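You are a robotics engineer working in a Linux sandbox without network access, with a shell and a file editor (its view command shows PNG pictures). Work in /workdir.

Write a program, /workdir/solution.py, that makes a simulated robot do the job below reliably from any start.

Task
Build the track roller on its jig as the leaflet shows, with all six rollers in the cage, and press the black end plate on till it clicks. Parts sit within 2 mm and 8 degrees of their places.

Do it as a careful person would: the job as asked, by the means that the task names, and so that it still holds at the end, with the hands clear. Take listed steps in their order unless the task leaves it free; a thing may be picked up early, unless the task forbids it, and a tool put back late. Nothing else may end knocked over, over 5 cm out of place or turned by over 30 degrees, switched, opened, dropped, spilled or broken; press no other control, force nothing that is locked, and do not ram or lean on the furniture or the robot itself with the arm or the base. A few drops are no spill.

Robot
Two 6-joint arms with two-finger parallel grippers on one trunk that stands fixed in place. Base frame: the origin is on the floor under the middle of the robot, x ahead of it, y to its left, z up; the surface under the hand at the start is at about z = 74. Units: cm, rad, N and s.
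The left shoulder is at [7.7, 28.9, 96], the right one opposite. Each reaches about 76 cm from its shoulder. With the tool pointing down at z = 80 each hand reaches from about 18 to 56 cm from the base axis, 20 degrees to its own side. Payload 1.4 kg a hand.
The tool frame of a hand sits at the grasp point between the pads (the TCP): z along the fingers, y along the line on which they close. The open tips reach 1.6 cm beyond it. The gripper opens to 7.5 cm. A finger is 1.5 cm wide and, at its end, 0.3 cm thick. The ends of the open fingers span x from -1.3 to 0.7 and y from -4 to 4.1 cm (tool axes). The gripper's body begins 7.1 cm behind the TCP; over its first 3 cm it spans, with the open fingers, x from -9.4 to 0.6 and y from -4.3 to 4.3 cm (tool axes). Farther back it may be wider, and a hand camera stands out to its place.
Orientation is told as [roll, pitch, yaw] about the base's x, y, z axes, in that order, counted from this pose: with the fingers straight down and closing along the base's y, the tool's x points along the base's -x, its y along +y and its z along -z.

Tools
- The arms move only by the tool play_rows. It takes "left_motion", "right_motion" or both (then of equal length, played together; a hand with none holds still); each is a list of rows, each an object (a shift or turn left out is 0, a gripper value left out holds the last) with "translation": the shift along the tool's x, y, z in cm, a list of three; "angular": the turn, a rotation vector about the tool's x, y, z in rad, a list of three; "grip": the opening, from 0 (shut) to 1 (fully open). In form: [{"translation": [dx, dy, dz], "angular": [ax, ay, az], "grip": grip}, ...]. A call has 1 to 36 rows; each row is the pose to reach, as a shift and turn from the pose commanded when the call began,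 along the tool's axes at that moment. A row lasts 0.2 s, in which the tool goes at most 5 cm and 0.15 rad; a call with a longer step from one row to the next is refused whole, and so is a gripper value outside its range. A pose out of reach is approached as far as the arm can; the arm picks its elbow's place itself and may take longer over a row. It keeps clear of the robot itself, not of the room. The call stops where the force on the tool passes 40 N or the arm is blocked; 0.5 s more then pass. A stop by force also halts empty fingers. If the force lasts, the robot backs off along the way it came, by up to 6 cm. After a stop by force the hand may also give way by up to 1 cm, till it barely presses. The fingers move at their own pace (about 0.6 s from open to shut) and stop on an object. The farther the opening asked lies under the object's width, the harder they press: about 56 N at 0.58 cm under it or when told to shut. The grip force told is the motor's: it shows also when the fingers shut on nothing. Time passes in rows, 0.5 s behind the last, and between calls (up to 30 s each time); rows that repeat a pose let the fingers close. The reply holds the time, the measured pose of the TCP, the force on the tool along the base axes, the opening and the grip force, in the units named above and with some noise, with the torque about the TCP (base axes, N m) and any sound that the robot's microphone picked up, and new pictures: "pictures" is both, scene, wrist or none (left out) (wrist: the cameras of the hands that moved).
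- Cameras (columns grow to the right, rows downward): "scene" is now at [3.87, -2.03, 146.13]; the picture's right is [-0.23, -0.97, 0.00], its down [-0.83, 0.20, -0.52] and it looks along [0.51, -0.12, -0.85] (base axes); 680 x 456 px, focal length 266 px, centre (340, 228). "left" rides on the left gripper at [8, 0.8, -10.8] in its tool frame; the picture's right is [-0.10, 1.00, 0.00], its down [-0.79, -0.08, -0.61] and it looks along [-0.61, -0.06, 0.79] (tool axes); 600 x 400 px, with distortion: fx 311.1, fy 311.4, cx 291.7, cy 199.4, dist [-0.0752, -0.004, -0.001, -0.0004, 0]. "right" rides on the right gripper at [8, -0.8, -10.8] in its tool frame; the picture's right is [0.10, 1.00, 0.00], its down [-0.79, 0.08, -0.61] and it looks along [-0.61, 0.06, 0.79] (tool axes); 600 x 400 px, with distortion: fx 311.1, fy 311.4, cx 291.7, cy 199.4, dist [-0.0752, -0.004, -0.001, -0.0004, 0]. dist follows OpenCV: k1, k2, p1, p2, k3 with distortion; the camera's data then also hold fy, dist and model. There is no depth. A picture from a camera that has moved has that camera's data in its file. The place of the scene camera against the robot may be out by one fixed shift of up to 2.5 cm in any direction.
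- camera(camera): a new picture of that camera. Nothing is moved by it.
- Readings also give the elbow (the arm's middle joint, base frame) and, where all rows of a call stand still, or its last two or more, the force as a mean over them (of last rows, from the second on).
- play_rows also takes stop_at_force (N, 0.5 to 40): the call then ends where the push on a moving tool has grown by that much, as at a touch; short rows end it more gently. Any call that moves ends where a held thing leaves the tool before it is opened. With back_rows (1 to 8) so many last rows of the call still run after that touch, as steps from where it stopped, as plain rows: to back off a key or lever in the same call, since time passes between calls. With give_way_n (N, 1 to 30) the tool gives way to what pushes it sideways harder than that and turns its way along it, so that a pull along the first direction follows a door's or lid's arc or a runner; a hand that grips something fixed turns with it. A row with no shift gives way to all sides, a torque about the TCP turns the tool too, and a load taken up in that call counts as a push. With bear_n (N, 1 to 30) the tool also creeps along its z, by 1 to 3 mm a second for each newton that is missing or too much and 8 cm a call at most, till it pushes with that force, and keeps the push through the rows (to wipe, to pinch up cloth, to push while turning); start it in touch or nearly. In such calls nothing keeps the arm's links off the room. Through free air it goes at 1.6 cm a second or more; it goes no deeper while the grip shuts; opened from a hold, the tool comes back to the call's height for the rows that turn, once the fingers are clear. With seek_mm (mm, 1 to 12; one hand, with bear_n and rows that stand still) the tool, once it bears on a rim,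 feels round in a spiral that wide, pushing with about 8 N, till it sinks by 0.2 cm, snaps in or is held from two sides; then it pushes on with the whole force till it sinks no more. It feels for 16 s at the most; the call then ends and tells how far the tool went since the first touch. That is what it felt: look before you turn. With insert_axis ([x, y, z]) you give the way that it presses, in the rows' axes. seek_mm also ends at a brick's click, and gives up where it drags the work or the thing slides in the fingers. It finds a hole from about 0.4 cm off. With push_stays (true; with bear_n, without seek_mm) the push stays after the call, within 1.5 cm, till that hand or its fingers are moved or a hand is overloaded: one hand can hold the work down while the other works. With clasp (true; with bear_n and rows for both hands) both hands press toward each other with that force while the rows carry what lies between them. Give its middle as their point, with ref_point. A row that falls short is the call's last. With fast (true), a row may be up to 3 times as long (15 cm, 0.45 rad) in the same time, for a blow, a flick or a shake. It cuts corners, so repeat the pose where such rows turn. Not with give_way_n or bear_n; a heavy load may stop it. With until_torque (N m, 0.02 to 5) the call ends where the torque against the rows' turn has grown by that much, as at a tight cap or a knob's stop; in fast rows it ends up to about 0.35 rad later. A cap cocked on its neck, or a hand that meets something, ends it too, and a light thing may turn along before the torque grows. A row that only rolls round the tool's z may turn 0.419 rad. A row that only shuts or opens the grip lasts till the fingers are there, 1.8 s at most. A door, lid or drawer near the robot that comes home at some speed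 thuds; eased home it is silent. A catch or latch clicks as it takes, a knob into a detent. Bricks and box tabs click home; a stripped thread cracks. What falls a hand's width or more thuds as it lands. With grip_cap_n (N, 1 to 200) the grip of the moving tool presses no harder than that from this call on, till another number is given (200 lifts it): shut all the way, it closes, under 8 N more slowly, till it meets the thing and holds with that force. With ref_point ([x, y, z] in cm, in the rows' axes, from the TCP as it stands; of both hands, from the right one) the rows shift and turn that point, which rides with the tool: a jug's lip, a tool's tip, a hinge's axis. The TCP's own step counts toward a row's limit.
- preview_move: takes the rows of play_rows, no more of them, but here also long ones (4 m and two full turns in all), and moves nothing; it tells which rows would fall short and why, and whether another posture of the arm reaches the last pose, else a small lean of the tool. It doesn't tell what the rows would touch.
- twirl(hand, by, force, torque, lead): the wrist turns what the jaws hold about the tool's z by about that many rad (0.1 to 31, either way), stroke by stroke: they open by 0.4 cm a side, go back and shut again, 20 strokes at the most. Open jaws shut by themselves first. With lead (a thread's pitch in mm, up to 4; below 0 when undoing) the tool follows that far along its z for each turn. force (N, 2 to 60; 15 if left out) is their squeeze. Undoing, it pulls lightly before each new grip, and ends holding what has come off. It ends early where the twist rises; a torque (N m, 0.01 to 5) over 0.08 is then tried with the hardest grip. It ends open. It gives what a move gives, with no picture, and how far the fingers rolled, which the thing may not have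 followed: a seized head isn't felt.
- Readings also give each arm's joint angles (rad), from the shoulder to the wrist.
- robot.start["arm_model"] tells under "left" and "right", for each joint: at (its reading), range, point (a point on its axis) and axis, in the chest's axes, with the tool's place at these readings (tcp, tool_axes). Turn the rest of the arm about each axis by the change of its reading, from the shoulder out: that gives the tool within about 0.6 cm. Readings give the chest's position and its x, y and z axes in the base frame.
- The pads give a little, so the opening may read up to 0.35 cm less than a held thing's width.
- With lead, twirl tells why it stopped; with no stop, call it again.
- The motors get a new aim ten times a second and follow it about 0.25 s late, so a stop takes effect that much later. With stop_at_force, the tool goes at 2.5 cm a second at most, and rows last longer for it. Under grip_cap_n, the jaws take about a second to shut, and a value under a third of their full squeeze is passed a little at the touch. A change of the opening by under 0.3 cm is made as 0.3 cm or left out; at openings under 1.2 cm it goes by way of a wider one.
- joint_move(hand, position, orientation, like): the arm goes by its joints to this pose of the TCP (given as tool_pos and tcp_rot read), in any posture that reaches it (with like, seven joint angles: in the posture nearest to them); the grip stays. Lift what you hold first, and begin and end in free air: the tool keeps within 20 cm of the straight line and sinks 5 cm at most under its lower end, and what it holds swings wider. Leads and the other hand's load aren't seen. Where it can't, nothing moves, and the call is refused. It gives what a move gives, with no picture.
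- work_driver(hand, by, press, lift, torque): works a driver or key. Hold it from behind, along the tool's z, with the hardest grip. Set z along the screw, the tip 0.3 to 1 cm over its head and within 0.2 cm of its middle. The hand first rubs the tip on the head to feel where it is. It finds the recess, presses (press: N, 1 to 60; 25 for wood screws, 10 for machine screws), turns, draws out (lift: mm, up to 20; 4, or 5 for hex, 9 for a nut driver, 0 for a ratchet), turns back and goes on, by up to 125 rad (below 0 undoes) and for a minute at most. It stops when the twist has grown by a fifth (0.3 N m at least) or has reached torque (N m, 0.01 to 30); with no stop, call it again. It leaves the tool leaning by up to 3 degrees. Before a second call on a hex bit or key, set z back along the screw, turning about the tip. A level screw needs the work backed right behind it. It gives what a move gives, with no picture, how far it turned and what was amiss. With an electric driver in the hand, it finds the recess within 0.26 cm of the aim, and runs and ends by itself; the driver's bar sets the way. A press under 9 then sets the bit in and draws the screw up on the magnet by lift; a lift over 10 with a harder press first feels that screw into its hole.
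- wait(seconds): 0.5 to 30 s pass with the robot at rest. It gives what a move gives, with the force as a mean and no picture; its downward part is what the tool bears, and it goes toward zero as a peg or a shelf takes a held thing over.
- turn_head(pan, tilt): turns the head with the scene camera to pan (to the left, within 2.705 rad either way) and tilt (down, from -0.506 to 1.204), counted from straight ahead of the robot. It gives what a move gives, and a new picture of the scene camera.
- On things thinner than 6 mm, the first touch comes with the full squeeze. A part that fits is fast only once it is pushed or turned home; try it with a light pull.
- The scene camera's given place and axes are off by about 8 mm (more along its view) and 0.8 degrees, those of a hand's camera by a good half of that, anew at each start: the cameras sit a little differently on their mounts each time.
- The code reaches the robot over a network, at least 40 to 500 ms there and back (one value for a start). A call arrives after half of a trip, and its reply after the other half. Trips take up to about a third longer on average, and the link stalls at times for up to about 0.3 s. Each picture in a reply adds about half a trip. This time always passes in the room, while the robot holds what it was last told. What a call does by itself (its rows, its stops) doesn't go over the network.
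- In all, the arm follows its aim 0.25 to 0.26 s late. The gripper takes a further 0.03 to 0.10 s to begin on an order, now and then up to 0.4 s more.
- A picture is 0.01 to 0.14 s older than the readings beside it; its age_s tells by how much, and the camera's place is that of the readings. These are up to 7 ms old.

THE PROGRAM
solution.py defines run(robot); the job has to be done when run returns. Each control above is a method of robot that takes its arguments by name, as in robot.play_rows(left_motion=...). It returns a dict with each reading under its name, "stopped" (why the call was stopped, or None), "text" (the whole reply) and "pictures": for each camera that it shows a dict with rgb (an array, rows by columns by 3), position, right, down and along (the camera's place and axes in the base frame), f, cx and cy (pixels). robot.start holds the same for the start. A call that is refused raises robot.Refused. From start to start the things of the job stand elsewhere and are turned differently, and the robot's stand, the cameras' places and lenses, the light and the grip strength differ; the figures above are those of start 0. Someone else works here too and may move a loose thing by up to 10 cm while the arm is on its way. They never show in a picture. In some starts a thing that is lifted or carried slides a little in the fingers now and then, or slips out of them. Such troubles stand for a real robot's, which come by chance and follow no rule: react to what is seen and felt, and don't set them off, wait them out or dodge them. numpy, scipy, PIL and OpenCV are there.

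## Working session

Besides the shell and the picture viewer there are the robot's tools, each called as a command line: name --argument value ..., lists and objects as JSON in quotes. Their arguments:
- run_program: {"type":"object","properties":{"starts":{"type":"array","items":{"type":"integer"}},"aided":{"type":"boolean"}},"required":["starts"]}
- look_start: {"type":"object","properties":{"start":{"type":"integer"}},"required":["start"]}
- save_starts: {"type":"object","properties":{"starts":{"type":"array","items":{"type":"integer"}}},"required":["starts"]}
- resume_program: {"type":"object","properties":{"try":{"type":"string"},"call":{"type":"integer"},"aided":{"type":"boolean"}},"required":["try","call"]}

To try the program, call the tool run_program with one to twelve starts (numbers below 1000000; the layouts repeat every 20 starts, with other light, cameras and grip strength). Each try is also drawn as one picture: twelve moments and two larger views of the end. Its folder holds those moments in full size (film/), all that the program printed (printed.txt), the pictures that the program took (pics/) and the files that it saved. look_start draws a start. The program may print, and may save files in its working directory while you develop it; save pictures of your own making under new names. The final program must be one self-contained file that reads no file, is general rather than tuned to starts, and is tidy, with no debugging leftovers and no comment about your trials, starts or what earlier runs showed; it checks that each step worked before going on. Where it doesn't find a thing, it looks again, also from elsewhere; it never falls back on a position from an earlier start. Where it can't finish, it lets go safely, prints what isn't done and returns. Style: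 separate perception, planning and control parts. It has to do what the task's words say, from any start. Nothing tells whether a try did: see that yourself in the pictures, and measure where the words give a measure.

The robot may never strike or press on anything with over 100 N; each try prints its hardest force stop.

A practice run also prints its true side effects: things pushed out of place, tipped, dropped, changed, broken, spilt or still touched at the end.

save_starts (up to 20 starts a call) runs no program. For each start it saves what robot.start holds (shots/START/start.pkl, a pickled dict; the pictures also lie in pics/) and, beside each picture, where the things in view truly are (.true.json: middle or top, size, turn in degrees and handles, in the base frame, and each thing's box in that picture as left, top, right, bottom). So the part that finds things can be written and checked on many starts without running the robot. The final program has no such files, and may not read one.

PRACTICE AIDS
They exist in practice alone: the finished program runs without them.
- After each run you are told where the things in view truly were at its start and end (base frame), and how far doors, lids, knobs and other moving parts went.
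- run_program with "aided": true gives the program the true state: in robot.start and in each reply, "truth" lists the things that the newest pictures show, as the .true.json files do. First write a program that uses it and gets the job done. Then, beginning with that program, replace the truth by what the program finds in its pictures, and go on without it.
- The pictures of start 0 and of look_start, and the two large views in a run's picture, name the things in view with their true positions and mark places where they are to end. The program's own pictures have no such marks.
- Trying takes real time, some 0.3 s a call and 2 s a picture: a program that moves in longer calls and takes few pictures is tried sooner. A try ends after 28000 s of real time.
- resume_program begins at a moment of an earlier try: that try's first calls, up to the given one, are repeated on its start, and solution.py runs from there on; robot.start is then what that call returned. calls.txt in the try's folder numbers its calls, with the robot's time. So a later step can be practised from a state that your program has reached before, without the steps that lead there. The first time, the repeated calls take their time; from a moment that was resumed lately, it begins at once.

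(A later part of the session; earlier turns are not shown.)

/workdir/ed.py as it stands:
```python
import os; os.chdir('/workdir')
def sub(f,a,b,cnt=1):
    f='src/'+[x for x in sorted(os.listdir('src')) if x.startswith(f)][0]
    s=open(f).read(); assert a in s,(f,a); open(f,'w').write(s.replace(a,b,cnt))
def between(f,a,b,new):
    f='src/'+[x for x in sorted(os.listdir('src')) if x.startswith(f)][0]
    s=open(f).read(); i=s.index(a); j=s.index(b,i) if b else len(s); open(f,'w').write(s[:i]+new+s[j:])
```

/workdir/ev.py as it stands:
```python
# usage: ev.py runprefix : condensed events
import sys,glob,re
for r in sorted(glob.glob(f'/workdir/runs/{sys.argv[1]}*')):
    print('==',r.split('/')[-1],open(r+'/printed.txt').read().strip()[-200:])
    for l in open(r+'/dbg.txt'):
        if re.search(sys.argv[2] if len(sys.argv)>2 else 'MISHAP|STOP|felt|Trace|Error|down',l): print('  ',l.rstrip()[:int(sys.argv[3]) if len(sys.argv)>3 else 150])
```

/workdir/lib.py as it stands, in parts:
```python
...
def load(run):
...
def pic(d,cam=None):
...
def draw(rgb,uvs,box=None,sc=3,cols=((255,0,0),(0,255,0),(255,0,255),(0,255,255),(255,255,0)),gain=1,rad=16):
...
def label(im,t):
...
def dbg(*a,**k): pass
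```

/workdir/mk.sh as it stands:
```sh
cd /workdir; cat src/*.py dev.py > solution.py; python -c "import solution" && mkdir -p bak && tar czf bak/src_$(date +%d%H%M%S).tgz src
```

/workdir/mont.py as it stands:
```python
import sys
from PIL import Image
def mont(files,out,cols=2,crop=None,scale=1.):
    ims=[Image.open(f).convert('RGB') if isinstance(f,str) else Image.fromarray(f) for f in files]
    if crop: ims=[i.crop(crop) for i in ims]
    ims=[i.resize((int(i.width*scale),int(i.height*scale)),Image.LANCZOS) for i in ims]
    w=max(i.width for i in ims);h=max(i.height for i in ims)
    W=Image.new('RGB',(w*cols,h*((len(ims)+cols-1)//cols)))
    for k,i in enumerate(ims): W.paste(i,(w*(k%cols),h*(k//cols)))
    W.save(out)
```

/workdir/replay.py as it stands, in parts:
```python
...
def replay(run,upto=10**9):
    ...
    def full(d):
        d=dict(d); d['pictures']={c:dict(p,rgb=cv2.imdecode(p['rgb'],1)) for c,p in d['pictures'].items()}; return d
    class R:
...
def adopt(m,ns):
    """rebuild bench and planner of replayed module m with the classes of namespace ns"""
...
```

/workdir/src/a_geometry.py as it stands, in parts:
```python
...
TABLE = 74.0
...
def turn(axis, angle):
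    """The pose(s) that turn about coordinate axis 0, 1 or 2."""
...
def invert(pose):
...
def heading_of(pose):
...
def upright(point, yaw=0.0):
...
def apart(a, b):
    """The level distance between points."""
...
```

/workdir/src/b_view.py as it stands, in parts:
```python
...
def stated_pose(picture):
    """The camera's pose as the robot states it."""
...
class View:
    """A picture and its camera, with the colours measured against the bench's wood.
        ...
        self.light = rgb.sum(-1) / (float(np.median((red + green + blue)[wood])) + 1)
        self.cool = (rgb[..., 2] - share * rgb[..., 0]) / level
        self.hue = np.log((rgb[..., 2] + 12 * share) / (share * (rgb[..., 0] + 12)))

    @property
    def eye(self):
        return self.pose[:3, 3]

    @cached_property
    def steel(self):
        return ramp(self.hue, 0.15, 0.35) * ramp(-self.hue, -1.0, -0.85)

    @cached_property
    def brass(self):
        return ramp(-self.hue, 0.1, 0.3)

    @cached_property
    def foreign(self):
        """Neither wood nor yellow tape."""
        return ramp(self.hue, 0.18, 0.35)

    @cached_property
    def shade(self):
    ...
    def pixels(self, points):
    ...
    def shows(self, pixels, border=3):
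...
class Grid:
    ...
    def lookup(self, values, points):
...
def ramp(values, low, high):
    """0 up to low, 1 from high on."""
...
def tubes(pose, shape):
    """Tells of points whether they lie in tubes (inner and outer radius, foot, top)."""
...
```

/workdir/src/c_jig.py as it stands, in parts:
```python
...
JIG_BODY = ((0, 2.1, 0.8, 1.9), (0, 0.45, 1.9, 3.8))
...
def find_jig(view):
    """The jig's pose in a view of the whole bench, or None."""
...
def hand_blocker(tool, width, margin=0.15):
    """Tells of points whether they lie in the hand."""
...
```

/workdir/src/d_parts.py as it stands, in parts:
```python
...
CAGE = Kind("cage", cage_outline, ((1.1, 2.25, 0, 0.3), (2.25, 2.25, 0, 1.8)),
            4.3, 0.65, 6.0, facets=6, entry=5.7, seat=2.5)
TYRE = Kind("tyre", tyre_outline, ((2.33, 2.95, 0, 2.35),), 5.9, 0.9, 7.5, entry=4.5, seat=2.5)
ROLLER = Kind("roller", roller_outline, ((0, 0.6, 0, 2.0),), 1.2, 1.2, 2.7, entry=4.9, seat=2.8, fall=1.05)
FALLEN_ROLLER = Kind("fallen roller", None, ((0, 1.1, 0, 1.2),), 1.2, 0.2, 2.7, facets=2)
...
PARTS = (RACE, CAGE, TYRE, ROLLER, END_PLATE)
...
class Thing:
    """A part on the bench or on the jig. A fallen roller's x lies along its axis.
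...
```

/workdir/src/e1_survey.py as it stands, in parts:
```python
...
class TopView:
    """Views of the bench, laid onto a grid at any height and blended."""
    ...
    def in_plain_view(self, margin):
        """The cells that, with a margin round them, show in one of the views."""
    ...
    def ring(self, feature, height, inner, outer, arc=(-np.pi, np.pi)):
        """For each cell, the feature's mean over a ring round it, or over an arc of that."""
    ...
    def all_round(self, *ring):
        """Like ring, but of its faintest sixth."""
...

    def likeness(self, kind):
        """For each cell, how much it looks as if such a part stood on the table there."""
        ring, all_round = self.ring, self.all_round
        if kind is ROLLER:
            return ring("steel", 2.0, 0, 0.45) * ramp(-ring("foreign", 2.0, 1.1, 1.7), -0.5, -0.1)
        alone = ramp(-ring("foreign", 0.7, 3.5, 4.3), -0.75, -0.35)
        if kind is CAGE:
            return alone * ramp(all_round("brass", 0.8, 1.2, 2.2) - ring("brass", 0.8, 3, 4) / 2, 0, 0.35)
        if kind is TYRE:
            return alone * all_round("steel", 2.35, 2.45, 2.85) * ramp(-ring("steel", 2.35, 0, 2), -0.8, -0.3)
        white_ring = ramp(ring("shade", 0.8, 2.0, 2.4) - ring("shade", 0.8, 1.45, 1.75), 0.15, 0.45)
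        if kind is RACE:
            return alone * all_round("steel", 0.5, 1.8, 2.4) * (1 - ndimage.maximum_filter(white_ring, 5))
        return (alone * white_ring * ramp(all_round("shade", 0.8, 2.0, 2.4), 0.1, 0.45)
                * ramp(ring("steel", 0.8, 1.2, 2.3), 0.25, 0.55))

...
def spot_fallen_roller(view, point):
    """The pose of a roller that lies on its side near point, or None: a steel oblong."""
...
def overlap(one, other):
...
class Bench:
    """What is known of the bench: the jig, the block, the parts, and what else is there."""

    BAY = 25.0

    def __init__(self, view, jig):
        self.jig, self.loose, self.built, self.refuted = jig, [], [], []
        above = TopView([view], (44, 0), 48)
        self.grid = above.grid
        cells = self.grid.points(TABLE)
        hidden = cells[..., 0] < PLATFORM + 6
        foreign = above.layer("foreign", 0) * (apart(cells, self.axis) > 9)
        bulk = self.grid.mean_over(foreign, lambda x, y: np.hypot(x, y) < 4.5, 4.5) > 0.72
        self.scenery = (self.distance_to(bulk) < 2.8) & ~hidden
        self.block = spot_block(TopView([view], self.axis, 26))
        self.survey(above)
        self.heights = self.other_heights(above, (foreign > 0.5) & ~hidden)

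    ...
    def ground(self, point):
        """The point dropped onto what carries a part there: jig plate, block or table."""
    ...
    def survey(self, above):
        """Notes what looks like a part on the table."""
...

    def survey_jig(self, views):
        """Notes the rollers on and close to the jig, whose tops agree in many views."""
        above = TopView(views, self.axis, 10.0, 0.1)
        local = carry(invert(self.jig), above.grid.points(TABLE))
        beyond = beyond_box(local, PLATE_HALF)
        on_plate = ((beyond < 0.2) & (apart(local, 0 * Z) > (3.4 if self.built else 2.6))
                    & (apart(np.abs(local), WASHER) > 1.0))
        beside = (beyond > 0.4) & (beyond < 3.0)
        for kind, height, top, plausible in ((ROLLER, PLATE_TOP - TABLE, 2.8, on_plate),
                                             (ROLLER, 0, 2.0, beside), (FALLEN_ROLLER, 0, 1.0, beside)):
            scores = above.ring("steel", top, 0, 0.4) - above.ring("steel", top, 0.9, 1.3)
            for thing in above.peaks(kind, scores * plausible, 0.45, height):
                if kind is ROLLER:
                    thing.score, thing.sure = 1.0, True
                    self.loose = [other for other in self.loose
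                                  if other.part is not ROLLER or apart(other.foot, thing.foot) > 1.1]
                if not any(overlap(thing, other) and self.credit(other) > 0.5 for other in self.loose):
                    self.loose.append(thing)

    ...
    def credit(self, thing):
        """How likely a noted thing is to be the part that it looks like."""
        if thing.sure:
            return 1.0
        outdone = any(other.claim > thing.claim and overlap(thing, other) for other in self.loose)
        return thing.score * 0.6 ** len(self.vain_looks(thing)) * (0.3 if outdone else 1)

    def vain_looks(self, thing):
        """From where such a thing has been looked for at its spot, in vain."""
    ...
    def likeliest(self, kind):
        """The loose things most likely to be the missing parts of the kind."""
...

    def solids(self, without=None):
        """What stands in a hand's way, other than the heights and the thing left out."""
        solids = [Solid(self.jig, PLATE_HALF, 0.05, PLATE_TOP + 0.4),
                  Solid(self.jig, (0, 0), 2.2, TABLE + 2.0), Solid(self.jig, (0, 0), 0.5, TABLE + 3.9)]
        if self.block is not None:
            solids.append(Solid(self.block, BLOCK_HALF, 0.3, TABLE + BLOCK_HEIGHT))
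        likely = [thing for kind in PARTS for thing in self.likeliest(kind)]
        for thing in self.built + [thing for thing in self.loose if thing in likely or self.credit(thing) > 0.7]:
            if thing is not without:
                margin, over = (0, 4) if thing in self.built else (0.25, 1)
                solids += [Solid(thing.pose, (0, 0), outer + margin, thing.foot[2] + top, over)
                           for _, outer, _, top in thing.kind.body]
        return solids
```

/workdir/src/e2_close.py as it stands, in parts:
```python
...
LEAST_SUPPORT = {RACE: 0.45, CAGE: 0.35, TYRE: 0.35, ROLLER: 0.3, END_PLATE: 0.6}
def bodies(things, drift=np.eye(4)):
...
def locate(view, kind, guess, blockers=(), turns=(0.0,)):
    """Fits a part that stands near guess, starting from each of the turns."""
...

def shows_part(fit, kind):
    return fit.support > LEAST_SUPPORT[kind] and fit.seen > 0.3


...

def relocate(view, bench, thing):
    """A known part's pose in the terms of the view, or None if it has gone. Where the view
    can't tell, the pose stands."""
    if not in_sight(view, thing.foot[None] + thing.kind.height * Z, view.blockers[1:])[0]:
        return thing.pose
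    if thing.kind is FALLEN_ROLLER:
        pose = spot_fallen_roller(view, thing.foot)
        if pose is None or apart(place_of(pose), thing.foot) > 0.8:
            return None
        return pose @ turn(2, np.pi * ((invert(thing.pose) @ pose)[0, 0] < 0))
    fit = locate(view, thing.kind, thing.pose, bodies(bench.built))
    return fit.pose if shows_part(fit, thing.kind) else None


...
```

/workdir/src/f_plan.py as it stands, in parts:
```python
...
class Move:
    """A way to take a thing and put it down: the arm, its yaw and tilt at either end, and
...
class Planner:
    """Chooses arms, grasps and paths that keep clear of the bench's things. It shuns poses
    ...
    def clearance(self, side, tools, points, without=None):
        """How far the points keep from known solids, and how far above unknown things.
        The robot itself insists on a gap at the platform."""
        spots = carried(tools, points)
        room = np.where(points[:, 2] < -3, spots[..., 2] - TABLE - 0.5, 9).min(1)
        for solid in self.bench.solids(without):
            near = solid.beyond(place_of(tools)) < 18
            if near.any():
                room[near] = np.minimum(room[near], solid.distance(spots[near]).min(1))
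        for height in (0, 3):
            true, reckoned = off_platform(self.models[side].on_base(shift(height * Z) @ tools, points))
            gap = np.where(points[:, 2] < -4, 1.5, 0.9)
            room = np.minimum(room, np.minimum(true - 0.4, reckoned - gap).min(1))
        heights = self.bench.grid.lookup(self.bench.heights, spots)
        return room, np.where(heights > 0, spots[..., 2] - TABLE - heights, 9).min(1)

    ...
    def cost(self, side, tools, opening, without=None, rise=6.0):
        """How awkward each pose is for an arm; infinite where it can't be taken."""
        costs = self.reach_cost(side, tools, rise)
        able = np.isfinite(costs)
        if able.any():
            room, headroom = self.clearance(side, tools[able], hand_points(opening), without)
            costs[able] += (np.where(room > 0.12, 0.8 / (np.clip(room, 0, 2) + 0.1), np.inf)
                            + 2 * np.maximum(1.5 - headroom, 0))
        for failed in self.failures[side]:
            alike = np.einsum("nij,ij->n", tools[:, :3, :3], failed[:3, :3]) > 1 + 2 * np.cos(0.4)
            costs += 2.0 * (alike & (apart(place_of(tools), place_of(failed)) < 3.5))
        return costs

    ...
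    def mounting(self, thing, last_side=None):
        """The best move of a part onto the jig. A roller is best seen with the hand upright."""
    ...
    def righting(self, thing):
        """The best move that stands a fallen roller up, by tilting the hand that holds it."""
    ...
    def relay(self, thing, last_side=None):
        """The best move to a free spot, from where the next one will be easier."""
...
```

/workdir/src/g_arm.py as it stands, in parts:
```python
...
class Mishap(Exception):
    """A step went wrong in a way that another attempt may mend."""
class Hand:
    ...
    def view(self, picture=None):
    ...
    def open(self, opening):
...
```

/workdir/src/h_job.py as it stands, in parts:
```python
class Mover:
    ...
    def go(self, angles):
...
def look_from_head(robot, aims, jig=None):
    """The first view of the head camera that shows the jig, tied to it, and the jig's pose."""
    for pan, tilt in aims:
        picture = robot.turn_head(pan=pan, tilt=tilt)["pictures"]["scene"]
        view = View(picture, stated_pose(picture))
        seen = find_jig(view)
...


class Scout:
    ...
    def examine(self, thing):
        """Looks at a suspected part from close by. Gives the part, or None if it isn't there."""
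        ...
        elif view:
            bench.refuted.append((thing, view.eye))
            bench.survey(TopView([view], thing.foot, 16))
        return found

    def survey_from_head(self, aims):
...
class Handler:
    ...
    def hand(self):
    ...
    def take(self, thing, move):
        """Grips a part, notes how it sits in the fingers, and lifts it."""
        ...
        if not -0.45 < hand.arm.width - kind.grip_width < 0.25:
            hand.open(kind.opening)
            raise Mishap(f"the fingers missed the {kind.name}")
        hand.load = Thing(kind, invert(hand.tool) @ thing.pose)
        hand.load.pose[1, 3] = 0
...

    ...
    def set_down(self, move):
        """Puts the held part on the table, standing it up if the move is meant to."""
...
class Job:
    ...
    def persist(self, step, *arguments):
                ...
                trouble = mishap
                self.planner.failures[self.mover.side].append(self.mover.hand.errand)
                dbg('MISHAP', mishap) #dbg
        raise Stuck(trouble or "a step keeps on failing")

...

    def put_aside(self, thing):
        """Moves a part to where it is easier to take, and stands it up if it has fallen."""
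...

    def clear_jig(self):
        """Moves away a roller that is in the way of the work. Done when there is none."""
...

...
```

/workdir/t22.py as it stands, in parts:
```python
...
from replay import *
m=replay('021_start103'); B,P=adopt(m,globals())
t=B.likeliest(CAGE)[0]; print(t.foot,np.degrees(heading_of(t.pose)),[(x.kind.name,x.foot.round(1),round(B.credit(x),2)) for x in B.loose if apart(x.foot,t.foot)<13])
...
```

```bash
cd /workdir && cat > e2.py <<'E'
from ed import *
sub('f_','for height in (0, 3):','for height in (0, 2.2):')
sub('f_','''            costs[able] += (np.where(room > 0.12, 0.8 / (np.clip(room, 0, 2) + 0.1), np.inf)
                            + 2 * np.maximum(1.5 - headroom, 0))''','''            cramped = 0.8 / (np.clip(room, 0, 2) + 0.1) + 2 * np.maximum(1.5 - headroom, 0)
            costs[able] += np.where((room > 0.12) & (headroom > -3.5), cramped, np.inf)''')
sub('e1','''    def likeness(self, kind):''','''    def lone_disc(self, height):
        """For each cell, how much it looks like a roller's top with no more steel round it."""
        return self.ring("steel", height, 0, 0.45) - 2 * self.ring("steel", height, 0.85, 1.25)

    def likeness(self, kind):''')
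sub('e1','''    def survey_jig(self''','''    def review(self, view, point):
        """Replaces the suspects round a point by what a close view shows there."""
        above = TopView([view], point, 16)
        plain = above.in_plain_view(1.2)
        self.loose = [thing for thing in self.loose if thing.sure or apart(thing.foot, point) > 8
                      or not above.grid.lookup(plain, thing.foot)]
        self.survey(above)

    def survey_jig(self''')
between('e1','''        likely = [thing for kind in PARTS for thing''','''            if thing is not without''','''        for thing in self.built + self.obstacles():
''')
sub('e1','''    def solids(self''','''    def obstacles(self):
        """The loose things that are likely to be real."""
        likely = [thing for kind in PARTS for thing in self.likeliest(kind)]
        return [thing for thing in self.loose if thing in likely or self.credit(thing) > 0.7]

    def solids(self''')
between('e2','def shows_part','def relocate','''def shows_part(fit, kind, share=1.0):
    return fit.support > share * LEAST_SUPPORT[kind] and fit.seen > 0.3


def recognise(view, bench, thing, reach):
    """The part, exactly placed, if the view shows it within reach of where it was; or None."""
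    kind = thing.part
    above = TopView([view], thing.foot, reach + 5, 0.1 if kind is ROLLER else 0.2)
    scores = above.likeness(kind)
    if kind is ROLLER:
        discs = above.lone_disc(thing.foot[2] - TABLE + kind.height)
        scores = np.maximum(scores, discs)
    peaks = above.peaks(kind, scores * (apart(above.grid.xy, thing.foot) < reach), 0.4)
    dbg('recognise', kind.name, thing.foot, thing.score, [(p.score, p.foot - thing.foot) for p in peaks]) #dbg
    if not peaks:
        return None
    foot = bench.ground(min(peaks, key=lambda peak: apart(peak.foot, thing.foot) - 3 * peak.score).foot)
    if kind is ROLLER:
        fallen = spot_fallen_roller(view, foot)
        if fallen is not None:
            return Thing(FALLEN_ROLLER, fallen, sure=True)
        if discs[apart(above.grid.xy, foot) < 0.5].max() < 0.4:
            return None
    fit = locate(view, kind, upright(foot), bodies(bench.built) + [tubes(bench.jig, JIG_BODY)],
                 np.radians([0, 15, 30, -15] if kind is CAGE else [0]))
    return Thing(kind, fit.pose, sure=True) if shows_part(fit, kind) else None


''')
sub('e2','''bodies(bench.built))
    return fit.pose if shows_part(fit, thing.kind) else None''','''bodies(bench.built))
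    return fit.pose if shows_part(fit, thing.kind, 0.75) else None''')
sub('h_','''            bench.refuted.append((thing, view.eye))
            bench.survey(TopView([view], thing.foot, 16))
''','''            bench.refuted.append((thing, view.eye))
        if view:
            bench.review(view, thing.foot)
''')
between('h_','    def put_aside(self','    def clear_jig','''    def put_aside(self, thing, hemmed_in=()):
        """Moves a part to where it is easier to take, and stands it up if it has fallen. If
        it can't be taken, sees to its nearest neighbour instead."""
        move = self.planner.righting(thing) if thing.kind is FALLEN_ROLLER else Move(np.inf)
        if move.cost > Planner.TOO_COSTLY:
            move = self.planner.relay(thing, self.mover.side)
        if move.side:
            self.handler.take(thing, move)
            self.handler.set_down(move)
            return
        hemmed_in += (thing,)
        neighbours = [other for other in self.bench.obstacles() if other not in hemmed_in
                      and apart(other.foot, thing.foot) < thing.kind.radius + other.kind.radius + 5]
        if not neighbours:
            self.bench.give_up(hemmed_in[0])
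            raise Mishap(f"the {hemmed_in[0].kind.name} is out of reach")
        found = self.scout.examine(min(neighbours, key=lambda other: apart(other.foot, thing.foot)))
        if found:
            self.put_aside(found, hemmed_in)

''')
sub('e1','''        if thing.sure:
            return 1.0
        outdone = any(other.claim > thing.claim and overlap(thing, other) for other in self.loose)
        return thing.score * 0.6 ** len(self.vain_looks(thing)) * (0.3 if outdone else 1)
''','''        failures = sum(apart(foot, thing.foot) < 1.5 for foot in self.failures)
        if thing.sure:
            return 0.8 ** failures
        outdone = any(other.claim > thing.claim and overlap(thing, other) for other in self.loose)
        return thing.score * 0.8 ** failures * 0.6 ** len(self.vain_looks(thing)) * (0.3 if outdone else 1)
''')
sub('e1','''self.jig, self.loose, self.built, self.refuted = jig, [], [], []''','''self.jig, self.loose, self.built, self.refuted, self.failures = jig, [], [], [], []''')
sub('e1','''    """What is known of the bench: the jig, the block, the parts, and what else is there."""
''','''    """What is known of the bench: the jig, the block, the parts, and what else is there.

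    refuted: suspects that a close look didn't bear out, each with the camera's place.
    failures: the spots of parts that couldn't be taken, once for each attempt.
    """
''')
sub('e1','if thing in likely or self.credit(thing) > 0.7]','if thing.sure or thing in likely or self.credit(thing) > 0.7]')
sub('h_','''            self.bench.give_up(hemmed_in[0])
''','''            self.bench.failures.append(hemmed_in[0].foot)
''')
sub('h_','''            hand.open(kind.opening)
            raise Mishap(f"the fingers missed''','''            hand.open(kind.opening)
            self.bench.failures.append(thing.foot)
            raise Mishap(f"the fingers missed''')
sub('h_','''                self.planner.failures[self.mover.side].append(self.mover.hand.errand)
''','''                if self.mover.hand:
                    self.planner.failures[self.mover.side].append(self.mover.hand.errand)
''')
E
python e2.py && sh mk.sh && cat > t23.py <<'E'
from lib import *
from replay import *
m=replay('021_start103'); B,P=adopt(m,globals()); B.failures=[]
t=B.likeliest(CAGE)[0]; d=[d for d in load('021_start103') if 'pose' in d and d['pictures']][-1]
M=P.models[list(d['pictures'])[0]]; v=View(pic(d),d['pose'],[hand_blocker(d['tool'],7.6),M.in_platform])
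B.review(v,t.foot); print([(x.kind.name,x.foot.round(1),round(B.credit(x),2)) for x in B.loose if B.credit(x)>0.3])
mv=P.mounting(t); print(mv.cost,mv.side,np.degrees(mv.take))
p=pic(load('021_start103')[3]); 
mont([label(pic(d)['rgb'],d['n']),cv2.resize(p['rgb'][200:333,240:440],(600,400),interpolation=cv2.INTER_CUBIC)],'a.png',2)
E
python t23.py
```

```text
Not done: the cage is out of reach; not fitted: 1 x cage, 1 x tyre, 6 x roller, 1 x end plate.
[('roller', array([40. , 11.6, 74. ]), 0.89), ('roller', array([ 30.2, -13.4,  74. ]), 0.88), ('roller', array([46.6, 10.8, 74. ]), 0.85), ('roller', array([ 43., -32.,  74.]), 0.4), ('roller', array([ 38.8, -33. ,  74. ]), 0.4), ('roller', array([26. , 33.2, 74. ]), 0.4), ('roller', array([ 43. , -36.4,  74. ]), 0.35), ('roller', array([ 55. , -27.8,  74. ]), 0.32), ('roller', array([29.1,  0.8, 74. ]), 1.0), ('cage', array([ 36.8, -30.8,  74. ]), 0.34), ('tyre', array([40.8, 18.2, 74. ]), 0.87), ('roller', array([ 28. , -17.8,  74. ]), 0.99), ('roller', array([31.6, 18. , 74. ]), 0.9), ('roller', array([ 38.8, -37.6,  74. ]), 0.37), ('end plate', array([25., 10., 74.]), 1.0), ('cage', array([20.6,  0.9, 74. ]), 1.0)]
3.2137073515736736 left [ 19.64 -24.  ]
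```

View /workdir/a.png

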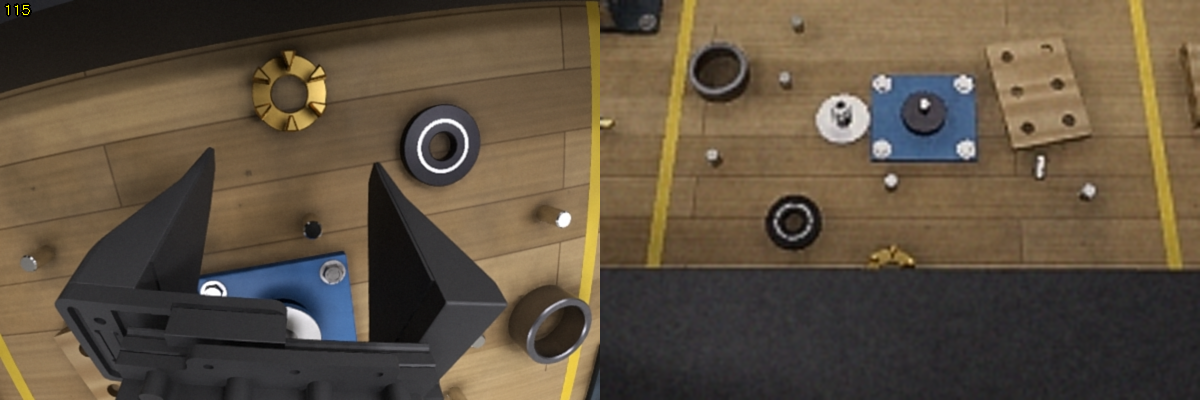

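```bash
cd /workdir && cat > e3.py <<'E'
from ed import *
sub('b_','''    @cached_property
    def brass(self):''','''    @cached_property
    def mirror(self):
        """Steel, also where it mirrors something black."""
        return np.maximum(self.steel, ramp(-self.light, -0.32, -0.2))

    @cached_property
    def brass(self):''')
sub('e1','''return self.ring("steel", height, 0, 0.45) - 2 * self.ring("steel", height, 0.85, 1.25)''','''return self.ring("mirror", height, 0, 0.45) - 2 * self.ring("steel", height, 0.85, 1.25)''')
sub('e1','''2 * self.ring("steel", height, 0.85, 1.25)''','''2 * self.ring("mirror", height, 0.85, 1.25)''')
between('e1','    def review(self','    def survey_jig','''    def review(self, view, point):
        """Takes in a close view of a point's surroundings. Suspects on bare wood are dropped."""
        above = TopView([view], point, 16)
        bare = above.in_plain_view(1.2) & (ndimage.maximum_filter(above.ring("mirror", 2.0, 0, 0.45), 9) < 0.2)
        self.loose = [thing for thing in self.loose if thing.sure or thing.kind is not ROLLER
                      or apart(thing.foot, point) > 9 or not above.grid.lookup(bare, thing.foot)]
        self.survey(above)

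''')
sub('e1','Suspects on bare wood are dropped.','Rollers suspected on bare wood go.')
E
python e3.py && sh mk.sh && python t23.py | tail -1; python - <<'E'
from lib import *
d=load('021_start103')[115]; v=View(pic(d),d['pose'],[hand_blocker(d['tool'],7.6)])
for p in ([29.1,.8,74],[31.6,18,74],[28,-17.8,74]):
    a=TopView([v],p,2.5,0.1); print(a.lone_disc(2).max(),a.likeness(ROLLER).max())
# block holes
for r,n in (('019_start117',163),('019_start117',151)):
    d=load(r)[n]; v=View(pic(d),d['pose'],[hand_blocker(d['tool'],7.6)]); a=TopView([v],[52.8,-5.4,74],7,0.1); print('block',a.lone_disc(2).max())
E
```

```text
3.2137073515736736 left [ 19.64 -24.  ]
0.93835014 0.90388036
0.9999998 0.9999998
0.57417244 0.57417244
block 0.080939814
block 0.15966234
```

run_program --starts '[103,112,110,113,114,119]' --aided true

```text
start 103: the program ran to its end; ended at 744 s after 258 calls; force stops 0; side effects: none; picture: runs/022_start103/film.png
truly, at the start (base frame, cm): flanged inner race middle [33.6, 6.6, 75.8], turned -96.0 degrees; brass cage middle [18.5, 1.7, 74.9], turned 23.0 degrees; steel tyre middle [38.4, 19.1, 75.2], turned 153.0 degrees; bearing roller middle [44.1, 11.5, 75.0], turned -61.0 degrees; bearing roller middle [28.4, -12.7, 74.6], turned 80.0 degrees; bearing roller middle [26.7, 1.7, 75.0], turned 40.0 degrees; bearing roller middle [29.2, 18.7, 75.0], turned -102.0 degrees; bearing roller middle [25.8, -16.9, 75.0], turned -141.0 degrees; bearing roller middle [37.5, 12.4, 75.0], turned -9.0 degrees; black end plate middle [23.1, 10.8, 74.4], turned 65.0 degrees; blue hose plug middle [32.9, 31.4, 74.7], turned -180.0 degrees; roller block middle [36.7, -12.9, 74.6], turned -79.0 degrees; green hose plug middle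 [23.9, 33.9, 74.7], turned -180.0 degrees; green steel type middle [34.9, -30.3, 77.0], turned -90.0 degrees; yellow hose plug middle [37.4, 44.9, 74.7], turned -180.0 degrees; red hose plug middle [28.4, 46.9, 74.7], turned -180.0 degrees
truly, at the end (base frame, cm): flanged inner race middle [33.8, -1.5, 77.8], turned -67.0 degrees; brass cage middle [33.9, -1.5, 77.4], turned -150.0 degrees; steel tyre middle [38.1, 26.8, 75.2], turned 155.0 degrees; bearing roller middle [28.4, -12.7, 74.6], turned 80.0 degrees; black end plate middle [23.1, 10.8, 74.4], turned 65.0 degrees; red hose plug middle [28.4, 46.9, 74.7], turned -180.0 degrees; green hose plug middle [23.9, 33.9, 74.7], turned -180.0 degrees; red steel type middle [34.9, -34.7, 77.0], turned 0.0 degrees; blue steel type middle [34.9, -61.3, 77.0], turned 0.0 degrees; yellow hose plug middle [37.4, 44.9, 74.7], turned -180.0 degrees; green steel type middle [34.9, -30.3, 77.0], turned -90.0 degrees; orange steel type middle [34.9, -65.7, 77.0], turned -90.0 degrees; blue hose plug middle [32.9, 31.4, 74.7], turned -180.0 degrees; white steel type middle [39.7, -34.7, 77.0], turned -180.0 degrees; yellow steel type middle [39.7, -61.3, 77.0], turned -90.0 degrees; type block middle [37.3, -32.5, 75.1], turned -90.0 degrees
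Not done: no tyre is to be found; not fitted: 1 x tyre, 6 x roller, 1 x end plate.

start 112: the program ran to its end; ended at 1420 s after 479 calls; force stops 0; side effects: none; picture: runs/022_start112/film.png
truly, at the start (base frame, cm): flanged inner race middle [23.1, 27.4, 75.8], turned 24.0 degrees; brass cage middle [33.5, 21.0, 74.9], turned 107.0 degrees; steel tyre middle [33.4, 32.8, 75.2], turned 135.0 degrees; bearing roller middle [23.1, 18.5, 75.0], turned -96.0 degrees; bearing roller middle [38.7, 19.8, 75.0], turned 130.0 degrees; bearing roller middle [42.8, 9.7, 75.0], turned 101.0 degrees; bearing roller middle [41.2, 1.6, 75.0], turned 1.0 degrees; bearing roller middle [35.6, 11.8, 75.8], turned 55.0 degrees; bearing roller middle [46.3, -0.3, 75.0], turned -100.0 degrees; black end plate middle [18.7, -2.0, 74.4], turned -68.0 degrees; roller block middle [32.3, -5.0, 74.6], turned -90.0 degrees; blue hose plug middle [32.9, 41.4, 74.7], turned -180.0 degrees; green hose plug middle [23.9, 43.9, 74.7], turned -180.0 degrees; green steel type middle [34.9, -20.3, 77.0], turned -90.0 degrees; purple steel type middle [39.7, -20.3, 77.0], turned -90.0 degrees; red steel type middle [34.9, -24.7, 77.0], turned 0.0 degrees
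truly, at the end (base frame, cm): flanged inner race middle [33.8, 8.5, 77.8], turned -157.0 degrees; steel tyre middle [33.8, 8.6, 77.7], turned 97.0 degrees; black end plate middle [33.8, 8.5, 79.3], turned 172.0 degrees; green hose plug middle [23.9, 43.9, 74.7], turned -180.0 degrees; blue steel type middle [34.9, -51.3, 77.0], turned 0.0 degrees; red hose plug middle [28.4, 56.9, 74.7], turned -180.0 degrees; orange steel type middle [34.9, -55.7, 77.0], turned -90.0 degrees; blue hose plug middle [32.9, 41.4, 74.7], turned -180.0 degrees; yellow steel type middle [39.7, -51.3, 77.0], turned -90.0 degrees; type block middle [37.3, -53.5, 75.1], turned -90.0 degrees; yellow hose plug middle [37.4, 54.9, 74.7], turned -180.0 degrees; brass wedge middle [45.8, -43.0, 77.2], turned -90.0 degrees; red steel type middle [34.9, -24.7, 77.0], turned 0.0 degrees; wedge block middle [45.8, -43.0, 75.2], turned -90.0 degrees; white steel type middle [39.7, -24.7, 77.0], turned -180.0 degrees; green steel type middle [34.9, -20.3, 77.0], turned -90.0 degrees
The track roller is built.

start 110: the program ran to its end; ended at 1382 s after 523 calls; force stops 0; side effects: none; picture: runs/022_start110/film.png
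truly, at the start (base frame, cm): flanged inner race middle [56.7, 12.2, 75.8], turned 175.0 degrees; brass cage middle [30.5, 23.9, 74.9], turned -51.0 degrees; steel tyre middle [49.8, 21.0, 75.2], turned -103.0 degrees; bearing roller middle [26.3, 10.5, 75.0], turned -31.0 degrees; bearing roller middle [41.9, 27.3, 75.0], turned 70.0 degrees; bearing roller middle [46.5, 9.8, 75.8], turned 39.0 degrees; bearing roller middle [39.3, 5.2, 75.8], turned 36.0 degrees; bearing roller middle [35.1, 5.7, 75.0], turned 13.0 degrees; bearing roller middle [37.2, -18.0, 75.0], turned 86.0 degrees; black end plate middle [31.1, -2.8, 74.4], turned -139.0 degrees; roller block middle [42.3, -5.0, 74.6], turned -90.0 degrees; green steel type middle [44.9, -20.3, 77.0], turned -90.0 degrees; red steel type middle [44.9, -24.7, 77.0], turned 0.0 degrees; purple steel type middle [49.7, -20.3, 77.0], turned -90.0 degrees; type block middle [47.3, -22.5, 75.1], turned -90.0 degrees; white steel type middle [49.7, -24.7, 77.0], turned -180.0 degrees
truly, at the end (base frame, cm): flanged inner race middle [43.8, 8.5, 77.8], turned 155.0 degrees; steel tyre middle [43.8, 8.6, 77.7], turned -114.0 degrees; black end plate middle [43.8, 8.5, 79.3], turned -29.0 degrees; green hose plug middle [33.9, 43.9, 74.7], turned -180.0 degrees; red hose plug middle [38.4, 56.9, 74.7], turned -180.0 degrees; blue steel type middle [44.9, -51.3, 77.0], turned 0.0 degrees; blue hose plug middle [42.9, 41.4, 74.7], turned -180.0 degrees; orange steel type middle [44.9, -55.7, 77.0], turned -90.0 degrees; type block middle [47.3, -53.5, 75.1], turned -90.0 degrees; yellow steel type middle [49.7, -51.3, 77.0], turned -90.0 degrees; yellow hose plug middle [47.4, 54.9, 74.7], turned -180.0 degrees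; red steel type middle [44.9, -24.7, 77.0], turned 0.0 degrees; brass wedge middle [55.8, -43.0, 77.2], turned -90.0 degrees; green steel type middle [44.9, -20.3, 77.0], turned -90.0 degrees
The track roller is built.

start 113: the program ran to its end; ended at 1315 s after 501 calls; force stops 0; side effects: none; picture: runs/022_start113/film.png
truly, at the start (base frame, cm): flanged inner race middle [20.7, -12.2, 75.8], turned 69.0 degrees; brass cage middle [43.7, 21.0, 74.9], turned 18.0 degrees; steel tyre middle [41.3, 30.7, 75.2], turned 60.0 degrees; bearing roller middle [47.4, 12.3, 75.0], turned 94.0 degrees; bearing roller middle [48.9, -12.8, 75.0], turned 150.0 degrees; bearing roller middle [26.2, 4.8, 75.0], turned -75.0 degrees; bearing roller middle [33.8, 21.9, 75.0], turned -161.0 degrees; bearing roller middle [29.2, 16.5, 75.0], turned 178.0 degrees; bearing roller middle [40.1, 8.4, 74.6], turned 89.0 degrees; black end plate middle [45.0, -5.4, 74.4], turned -149.0 degrees; blue hose plug middle [32.9, 41.4, 74.7], turned -180.0 degrees; roller block middle [32.3, -5.0, 74.6], turned -90.0 degrees; green steel type middle [34.9, -20.3, 77.0], turned -90.0 degrees; green hose plug middle [23.9, 43.9, 74.7], turned -180.0 degrees; purple steel type middle [39.7, -20.3, 77.0], turned -90.0 degrees; red steel type middle [34.9, -24.7, 77.0], turned 0.0 degrees
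truly, at the end (base frame, cm): flanged inner race middle [33.8, 8.5, 77.8], turned -161.0 degrees; brass cage middle [33.8, 8.6, 77.4], turned -30.0 degrees; steel tyre middle [33.8, 8.5, 77.7], turned 40.0 degrees; bearing roller middle [32.3, 9.4, 77.8], turned 73.0 degrees; bearing roller middle [33.9, 10.2, 77.8], turned -72.0 degrees; bearing roller middle [35.3, 9.4, 77.8], turned 49.0 degrees; bearing roller middle [32.3, 7.7, 77.8], turned 118.0 degrees; bearing roller middle [33.8, 6.9, 77.8], turned 169.0 degrees; bearing roller middle [35.3, 7.7, 77.8], turned 116.0 degrees; black end plate middle [33.8, 8.5, 79.3], turned -119.0 degrees; green hose plug middle [23.9, 43.9, 74.7], turned -180.0 degrees; blue steel type middle [34.9, -51.3, 77.0], turned 0.0 degrees; orange steel type middle [34.9, -55.7, 77.0], turned -90.0 degrees; red hose plug middle [28.4, 56.9, 74.7], turned -180.0 degrees; blue hose plug middle [32.9, 41.4, 74.7], turned -180.0 degrees; yellow steel type middle [39.7, -51.3, 77.0], turned -90.0 degrees
The track roller is built.

start 114: the program ran to its end; ended at 1664 s after 610 calls; force stops 0; side effects: none; picture: runs/022_start114/film.png
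truly, at the start (base frame, cm): flanged inner race middle [37.8, 1.2, 75.8], turned 70.0 degrees; brass cage middle [48.9, 23.3, 74.9], turned -5.0 degrees; steel tyre middle [62.4, 4.3, 75.2], turned -165.0 degrees; bearing roller middle [32.3, -5.1, 75.0], turned 101.0 degrees; bearing roller middle [36.7, -12.1, 75.0], turned 63.0 degrees; bearing roller middle [46.2, -19.0, 75.0], turned 104.0 degrees; bearing roller middle [48.9, -3.7, 74.6], turned 179.0 degrees; bearing roller middle [55.8, 6.9, 75.0], turned -15.0 degrees; bearing roller middle [54.0, 15.8, 75.0], turned 26.0 degrees; black end plate middle [63.3, -7.1, 74.4], turned -46.0 degrees; roller block middle [47.3, -10.0, 74.6], turned -90.0 degrees; green steel type middle [49.9, -25.3, 77.0], turned -90.0 degrees; red steel type middle [49.9, -29.7, 77.0], turned 0.0 degrees; purple steel type middle [54.7, -25.3, 77.0], turned -90.0 degrees; type block middle [52.3, -27.5, 75.1], turned -90.0 degrees; white steel type middle [54.7, -29.7, 77.0], turned -180.0 degrees
truly, at the end (base frame, cm): flanged inner race middle [48.8, 3.5, 77.8], turned 80.0 degrees; steel tyre middle [48.7, 3.6, 77.7], turned -165.0 degrees; black end plate middle [48.8, 3.5, 79.3], turned -26.0 degrees; green hose plug middle [38.9, 38.9, 74.7], turned -180.0 degrees; red hose plug middle [43.4, 51.9, 74.7], turned -180.0 degrees; blue hose plug middle [47.9, 36.4, 74.7], turned -180.0 degrees; blue steel type middle [49.9, -56.3, 77.0], turned 0.0 degrees; orange steel type middle [49.9, -60.7, 77.0], turned -90.0 degrees; yellow hose plug middle [52.4, 49.9, 74.7], turned -180.0 degrees; red steel type middle [49.9, -29.7, 77.0], turned 0.0 degrees; type block middle [52.3, -58.5, 75.1], turned -90.0 degrees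; yellow steel type middle [54.7, -56.3, 77.0], turned -90.0 degrees
The track roller is built.

start 119: the program ran to its end; ended at 1409 s after 536 calls; force stops 0; side effects: none; picture: runs/022_start119/film.png
truly, at the start (base frame, cm): flanged inner race middle [45.8, 3.8, 75.8], turned 175.0 degrees; brass cage middle [38.8, 26.2, 74.9], turned 38.0 degrees; steel tyre middle [47.0, 15.5, 75.2], turned -109.0 degrees; bearing roller middle [34.9, -24.8, 75.0], turned -79.0 degrees; bearing roller middle [30.4, -22.8, 75.0], turned 147.0 degrees; bearing roller middle [36.6, 1.2, 75.8], turned 172.0 degrees; bearing roller middle [42.1, 9.2, 75.0], turned -37.0 degrees; bearing roller middle [27.7, 3.6, 75.0], turned 37.0 degrees; bearing roller middle [23.7, -0.7, 75.0], turned -164.0 degrees; black end plate middle [44.2, -8.7, 74.4], turned -18.0 degrees; roller block middle [32.3, -15.0, 74.6], turned -90.0 degrees; red hose plug middle [28.4, 46.9, 74.7], turned -180.0 degrees; yellow hose plug middle [37.4, 44.9, 74.7], turned -180.0 degrees; green steel type middle [34.9, -30.3, 77.0], turned -90.0 degrees; green hose plug middle [23.9, 33.9, 74.7], turned -180.0 degrees; purple steel type middle [39.7, -30.3, 77.0], turned -90.0 degrees
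truly, at the end (base frame, cm): flanged inner race middle [33.8, -1.5, 77.8], turned 165.0 degrees; brass cage middle [33.8, -1.4, 77.4], turned 92.0 degrees; steel tyre middle [33.8, -1.4, 77.7], turned -108.0 degrees; bearing roller middle [33.8, 0.3, 77.8], turned -68.0 degrees; bearing roller middle [35.3, -2.3, 77.8], turned 137.0 degrees; bearing roller middle [35.3, -0.5, 77.8], turned -110.0 degrees; bearing roller middle [32.4, -0.6, 77.8], turned -24.0 degrees; bearing roller middle [32.4, -2.3, 77.8], turned -82.0 degrees; bearing roller middle [33.8, -3.1, 77.8], turned -167.0 degrees; black end plate middle [33.8, -1.5, 79.3], turned -31.0 degrees; red hose plug middle [28.4, 46.9, 74.7], turned -180.0 degrees; green hose plug middle [23.9, 33.9, 74.7], turned -180.0 degrees; red steel type middle [34.9, -34.7, 77.0], turned 0.0 degrees; blue steel type middle [34.9, -61.3, 77.0], turned 0.0 degrees; green steel type middle [34.9, -30.3, 77.0], turned -90.0 degrees; yellow hose plug middle [37.4, 44.9, 74.7], turned -180.0 degrees
The track roller is built.
```

```bash
cd /workdir; python ev.py 022 'MISHAP|STOP|Trace|Error' 130; sed -n '/TAKE cage/,$p' runs/022_start103/dbg.txt | grep -E 'recognise|locate|TAKE' | cut -c1-140; cat > t24.py <<'E'
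from lib import *
from replay import *
m=replay('022_start103'); B,P=adopt(m,globals())
print([(x.kind.name,x.foot[:2].round(1),round(x.score,2),round(B.credit(x),2)) for x in B.loose if x.kind is TYRE or apart(x.foot,[40.3,26])<5])
c=[40.3,26,74]; print('scenery',B.grid.lookup(B.scenery,np.array(c)))
L=load('022_start103'); ims=[]
for d in L[130:]:
    if not d['pictures']: continue
    if d['call']=='turn_head':
        p=pic(d,'scene'); v=View(p,stated_pose(p)); s=find_jig(v); s=s@turn(2,np.pi*np.rint((heading_of(B.jig)-heading_of(s))/np.pi)); v.pose=B.jig@invert(s)@v.pose
    elif 'pose' in d: p=pic(d); v=View(p,d['pose'],[hand_blocker(d['tool'],7.6)])
    else: continue
    if not v.shows(v.pixels(c),20): continue
    a=TopView([v],c,8); n=apart(a.grid.xy,c)<1.5; lk=a.likeness(TYRE)*n; k=np.unravel_index(lk.argmax(),lk.shape)
    print(d['n'],'%.2f'%lk.max(),'alone %.2f steel %.2f inner %.2f'%(a.ring('foreign',0.7,3.5,4.3)[k],a.all_round('steel',2.35,2.45,2.85)[k],a.ring('steel',2.35,0,2)[k]))
    u=v.pixels(c); h=30 if d['call']=='turn_head' else 110
    if len(ims)<10: ims.append(label(draw(p['rgb'],[],box=(*(u-h),*(u+h)),sc=150/h),d['n']))
mont(ims,'a.png',5)
E
python t24.py
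```

```text
== 022_start103 Not done: no tyre is to be found; not fitted: 1 x tyre, 6 x roller, 1 x end plate.
== 022_start110 The track roller is built.
   155 STOPPED stopped in row 5 (left hand): the held thing left the tool; the commanded pose is now the measured one
   155 MISHAP the cage left the fingers
== 022_start112 The track roller is built.
== 022_start113 The track roller is built.
== 022_start114 The track roller is built.
== 022_start119 The track roller is built.
   327 STOPPED stopped in row 6 (right hand): the held thing left the tool; the commanded pose is now the measured one
   327 MISHAP the roller left the fingers
   466 STOPPED stopped in row 5 (right hand): the held thing left the tool; the commanded pose is now the measured one
   466 MISHAP the end plate left the fingers
116 TAKE cage [20.5 0.8 74.0] left 3.60 [26.7 -24.0] [209.9 -24.0]
120 locate cage 0.37 1.00 [-1.1 -3.0 0.0]
124 locate cage 0.36 1.00 [0.1 0.4 -0.0]
158 recognise tyre [40.8 18.2 74.0] 0.83 []
256 recognise tyre [47.6 48.0 74.0] 0.32 []
Not done: no tyre is to be found; not fitted: 1 x tyre, 6 x roller, 1 x end plate.
[('roller', array([41.6, 23.6]), 0.54, 0.54), ('roller', array([38.8, 28. ]), 0.34, 0.1), ('roller', array([41.8, 28.2]), 0.32, 0.1), ('roller', array([43.4, 26. ]), 0.32, 0.1), ('tyre', array([40.8, 26.2]), 0.44, 0.13), ('roller', array([40.6, 23.6]), 0.56, 0.56), ('roller', array([40. , 28.8]), 0.33, 0.1), ('roller', array([39.4, 23.8]), 0.51, 0.51)]
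scenery False
158 0.66 alone 0.05 steel 0.66 inner 0.00
160 0.90 alone 0.15 steel 0.90 inner 0.01
172 0.00 alone 0.04 steel 0.00 inner 0.02
184 1.00 alone 0.23 steel 1.00 inner 0.00
193 0.00 alone 0.00 steel 0.00 inner 0.00
197 0.90 alone 0.19 steel 0.90 inner 0.02Traceback (most recent call last):
  File "/workdir/t24.py", line 10, in <module>
    p=pic(d,'scene'); v=View(p,stated_pose(p)); s=find_jig(v); s=s@turn(2,np.pi*np.rint((heading_of(B.jig)-heading_of(s))/np.pi)); v.pose=B.jig@invert(s)@v.pose
                                                                                                           ~~~~~~~~~~^^^
  File "/workdir/src/a_geometry.py", line 75, in heading_of
    return float(np.arctan2(pose[1, 0], pose[0, 0]))
                            ~~~~^^^^^^
TypeError: 'NoneType' object is not subscriptable
```

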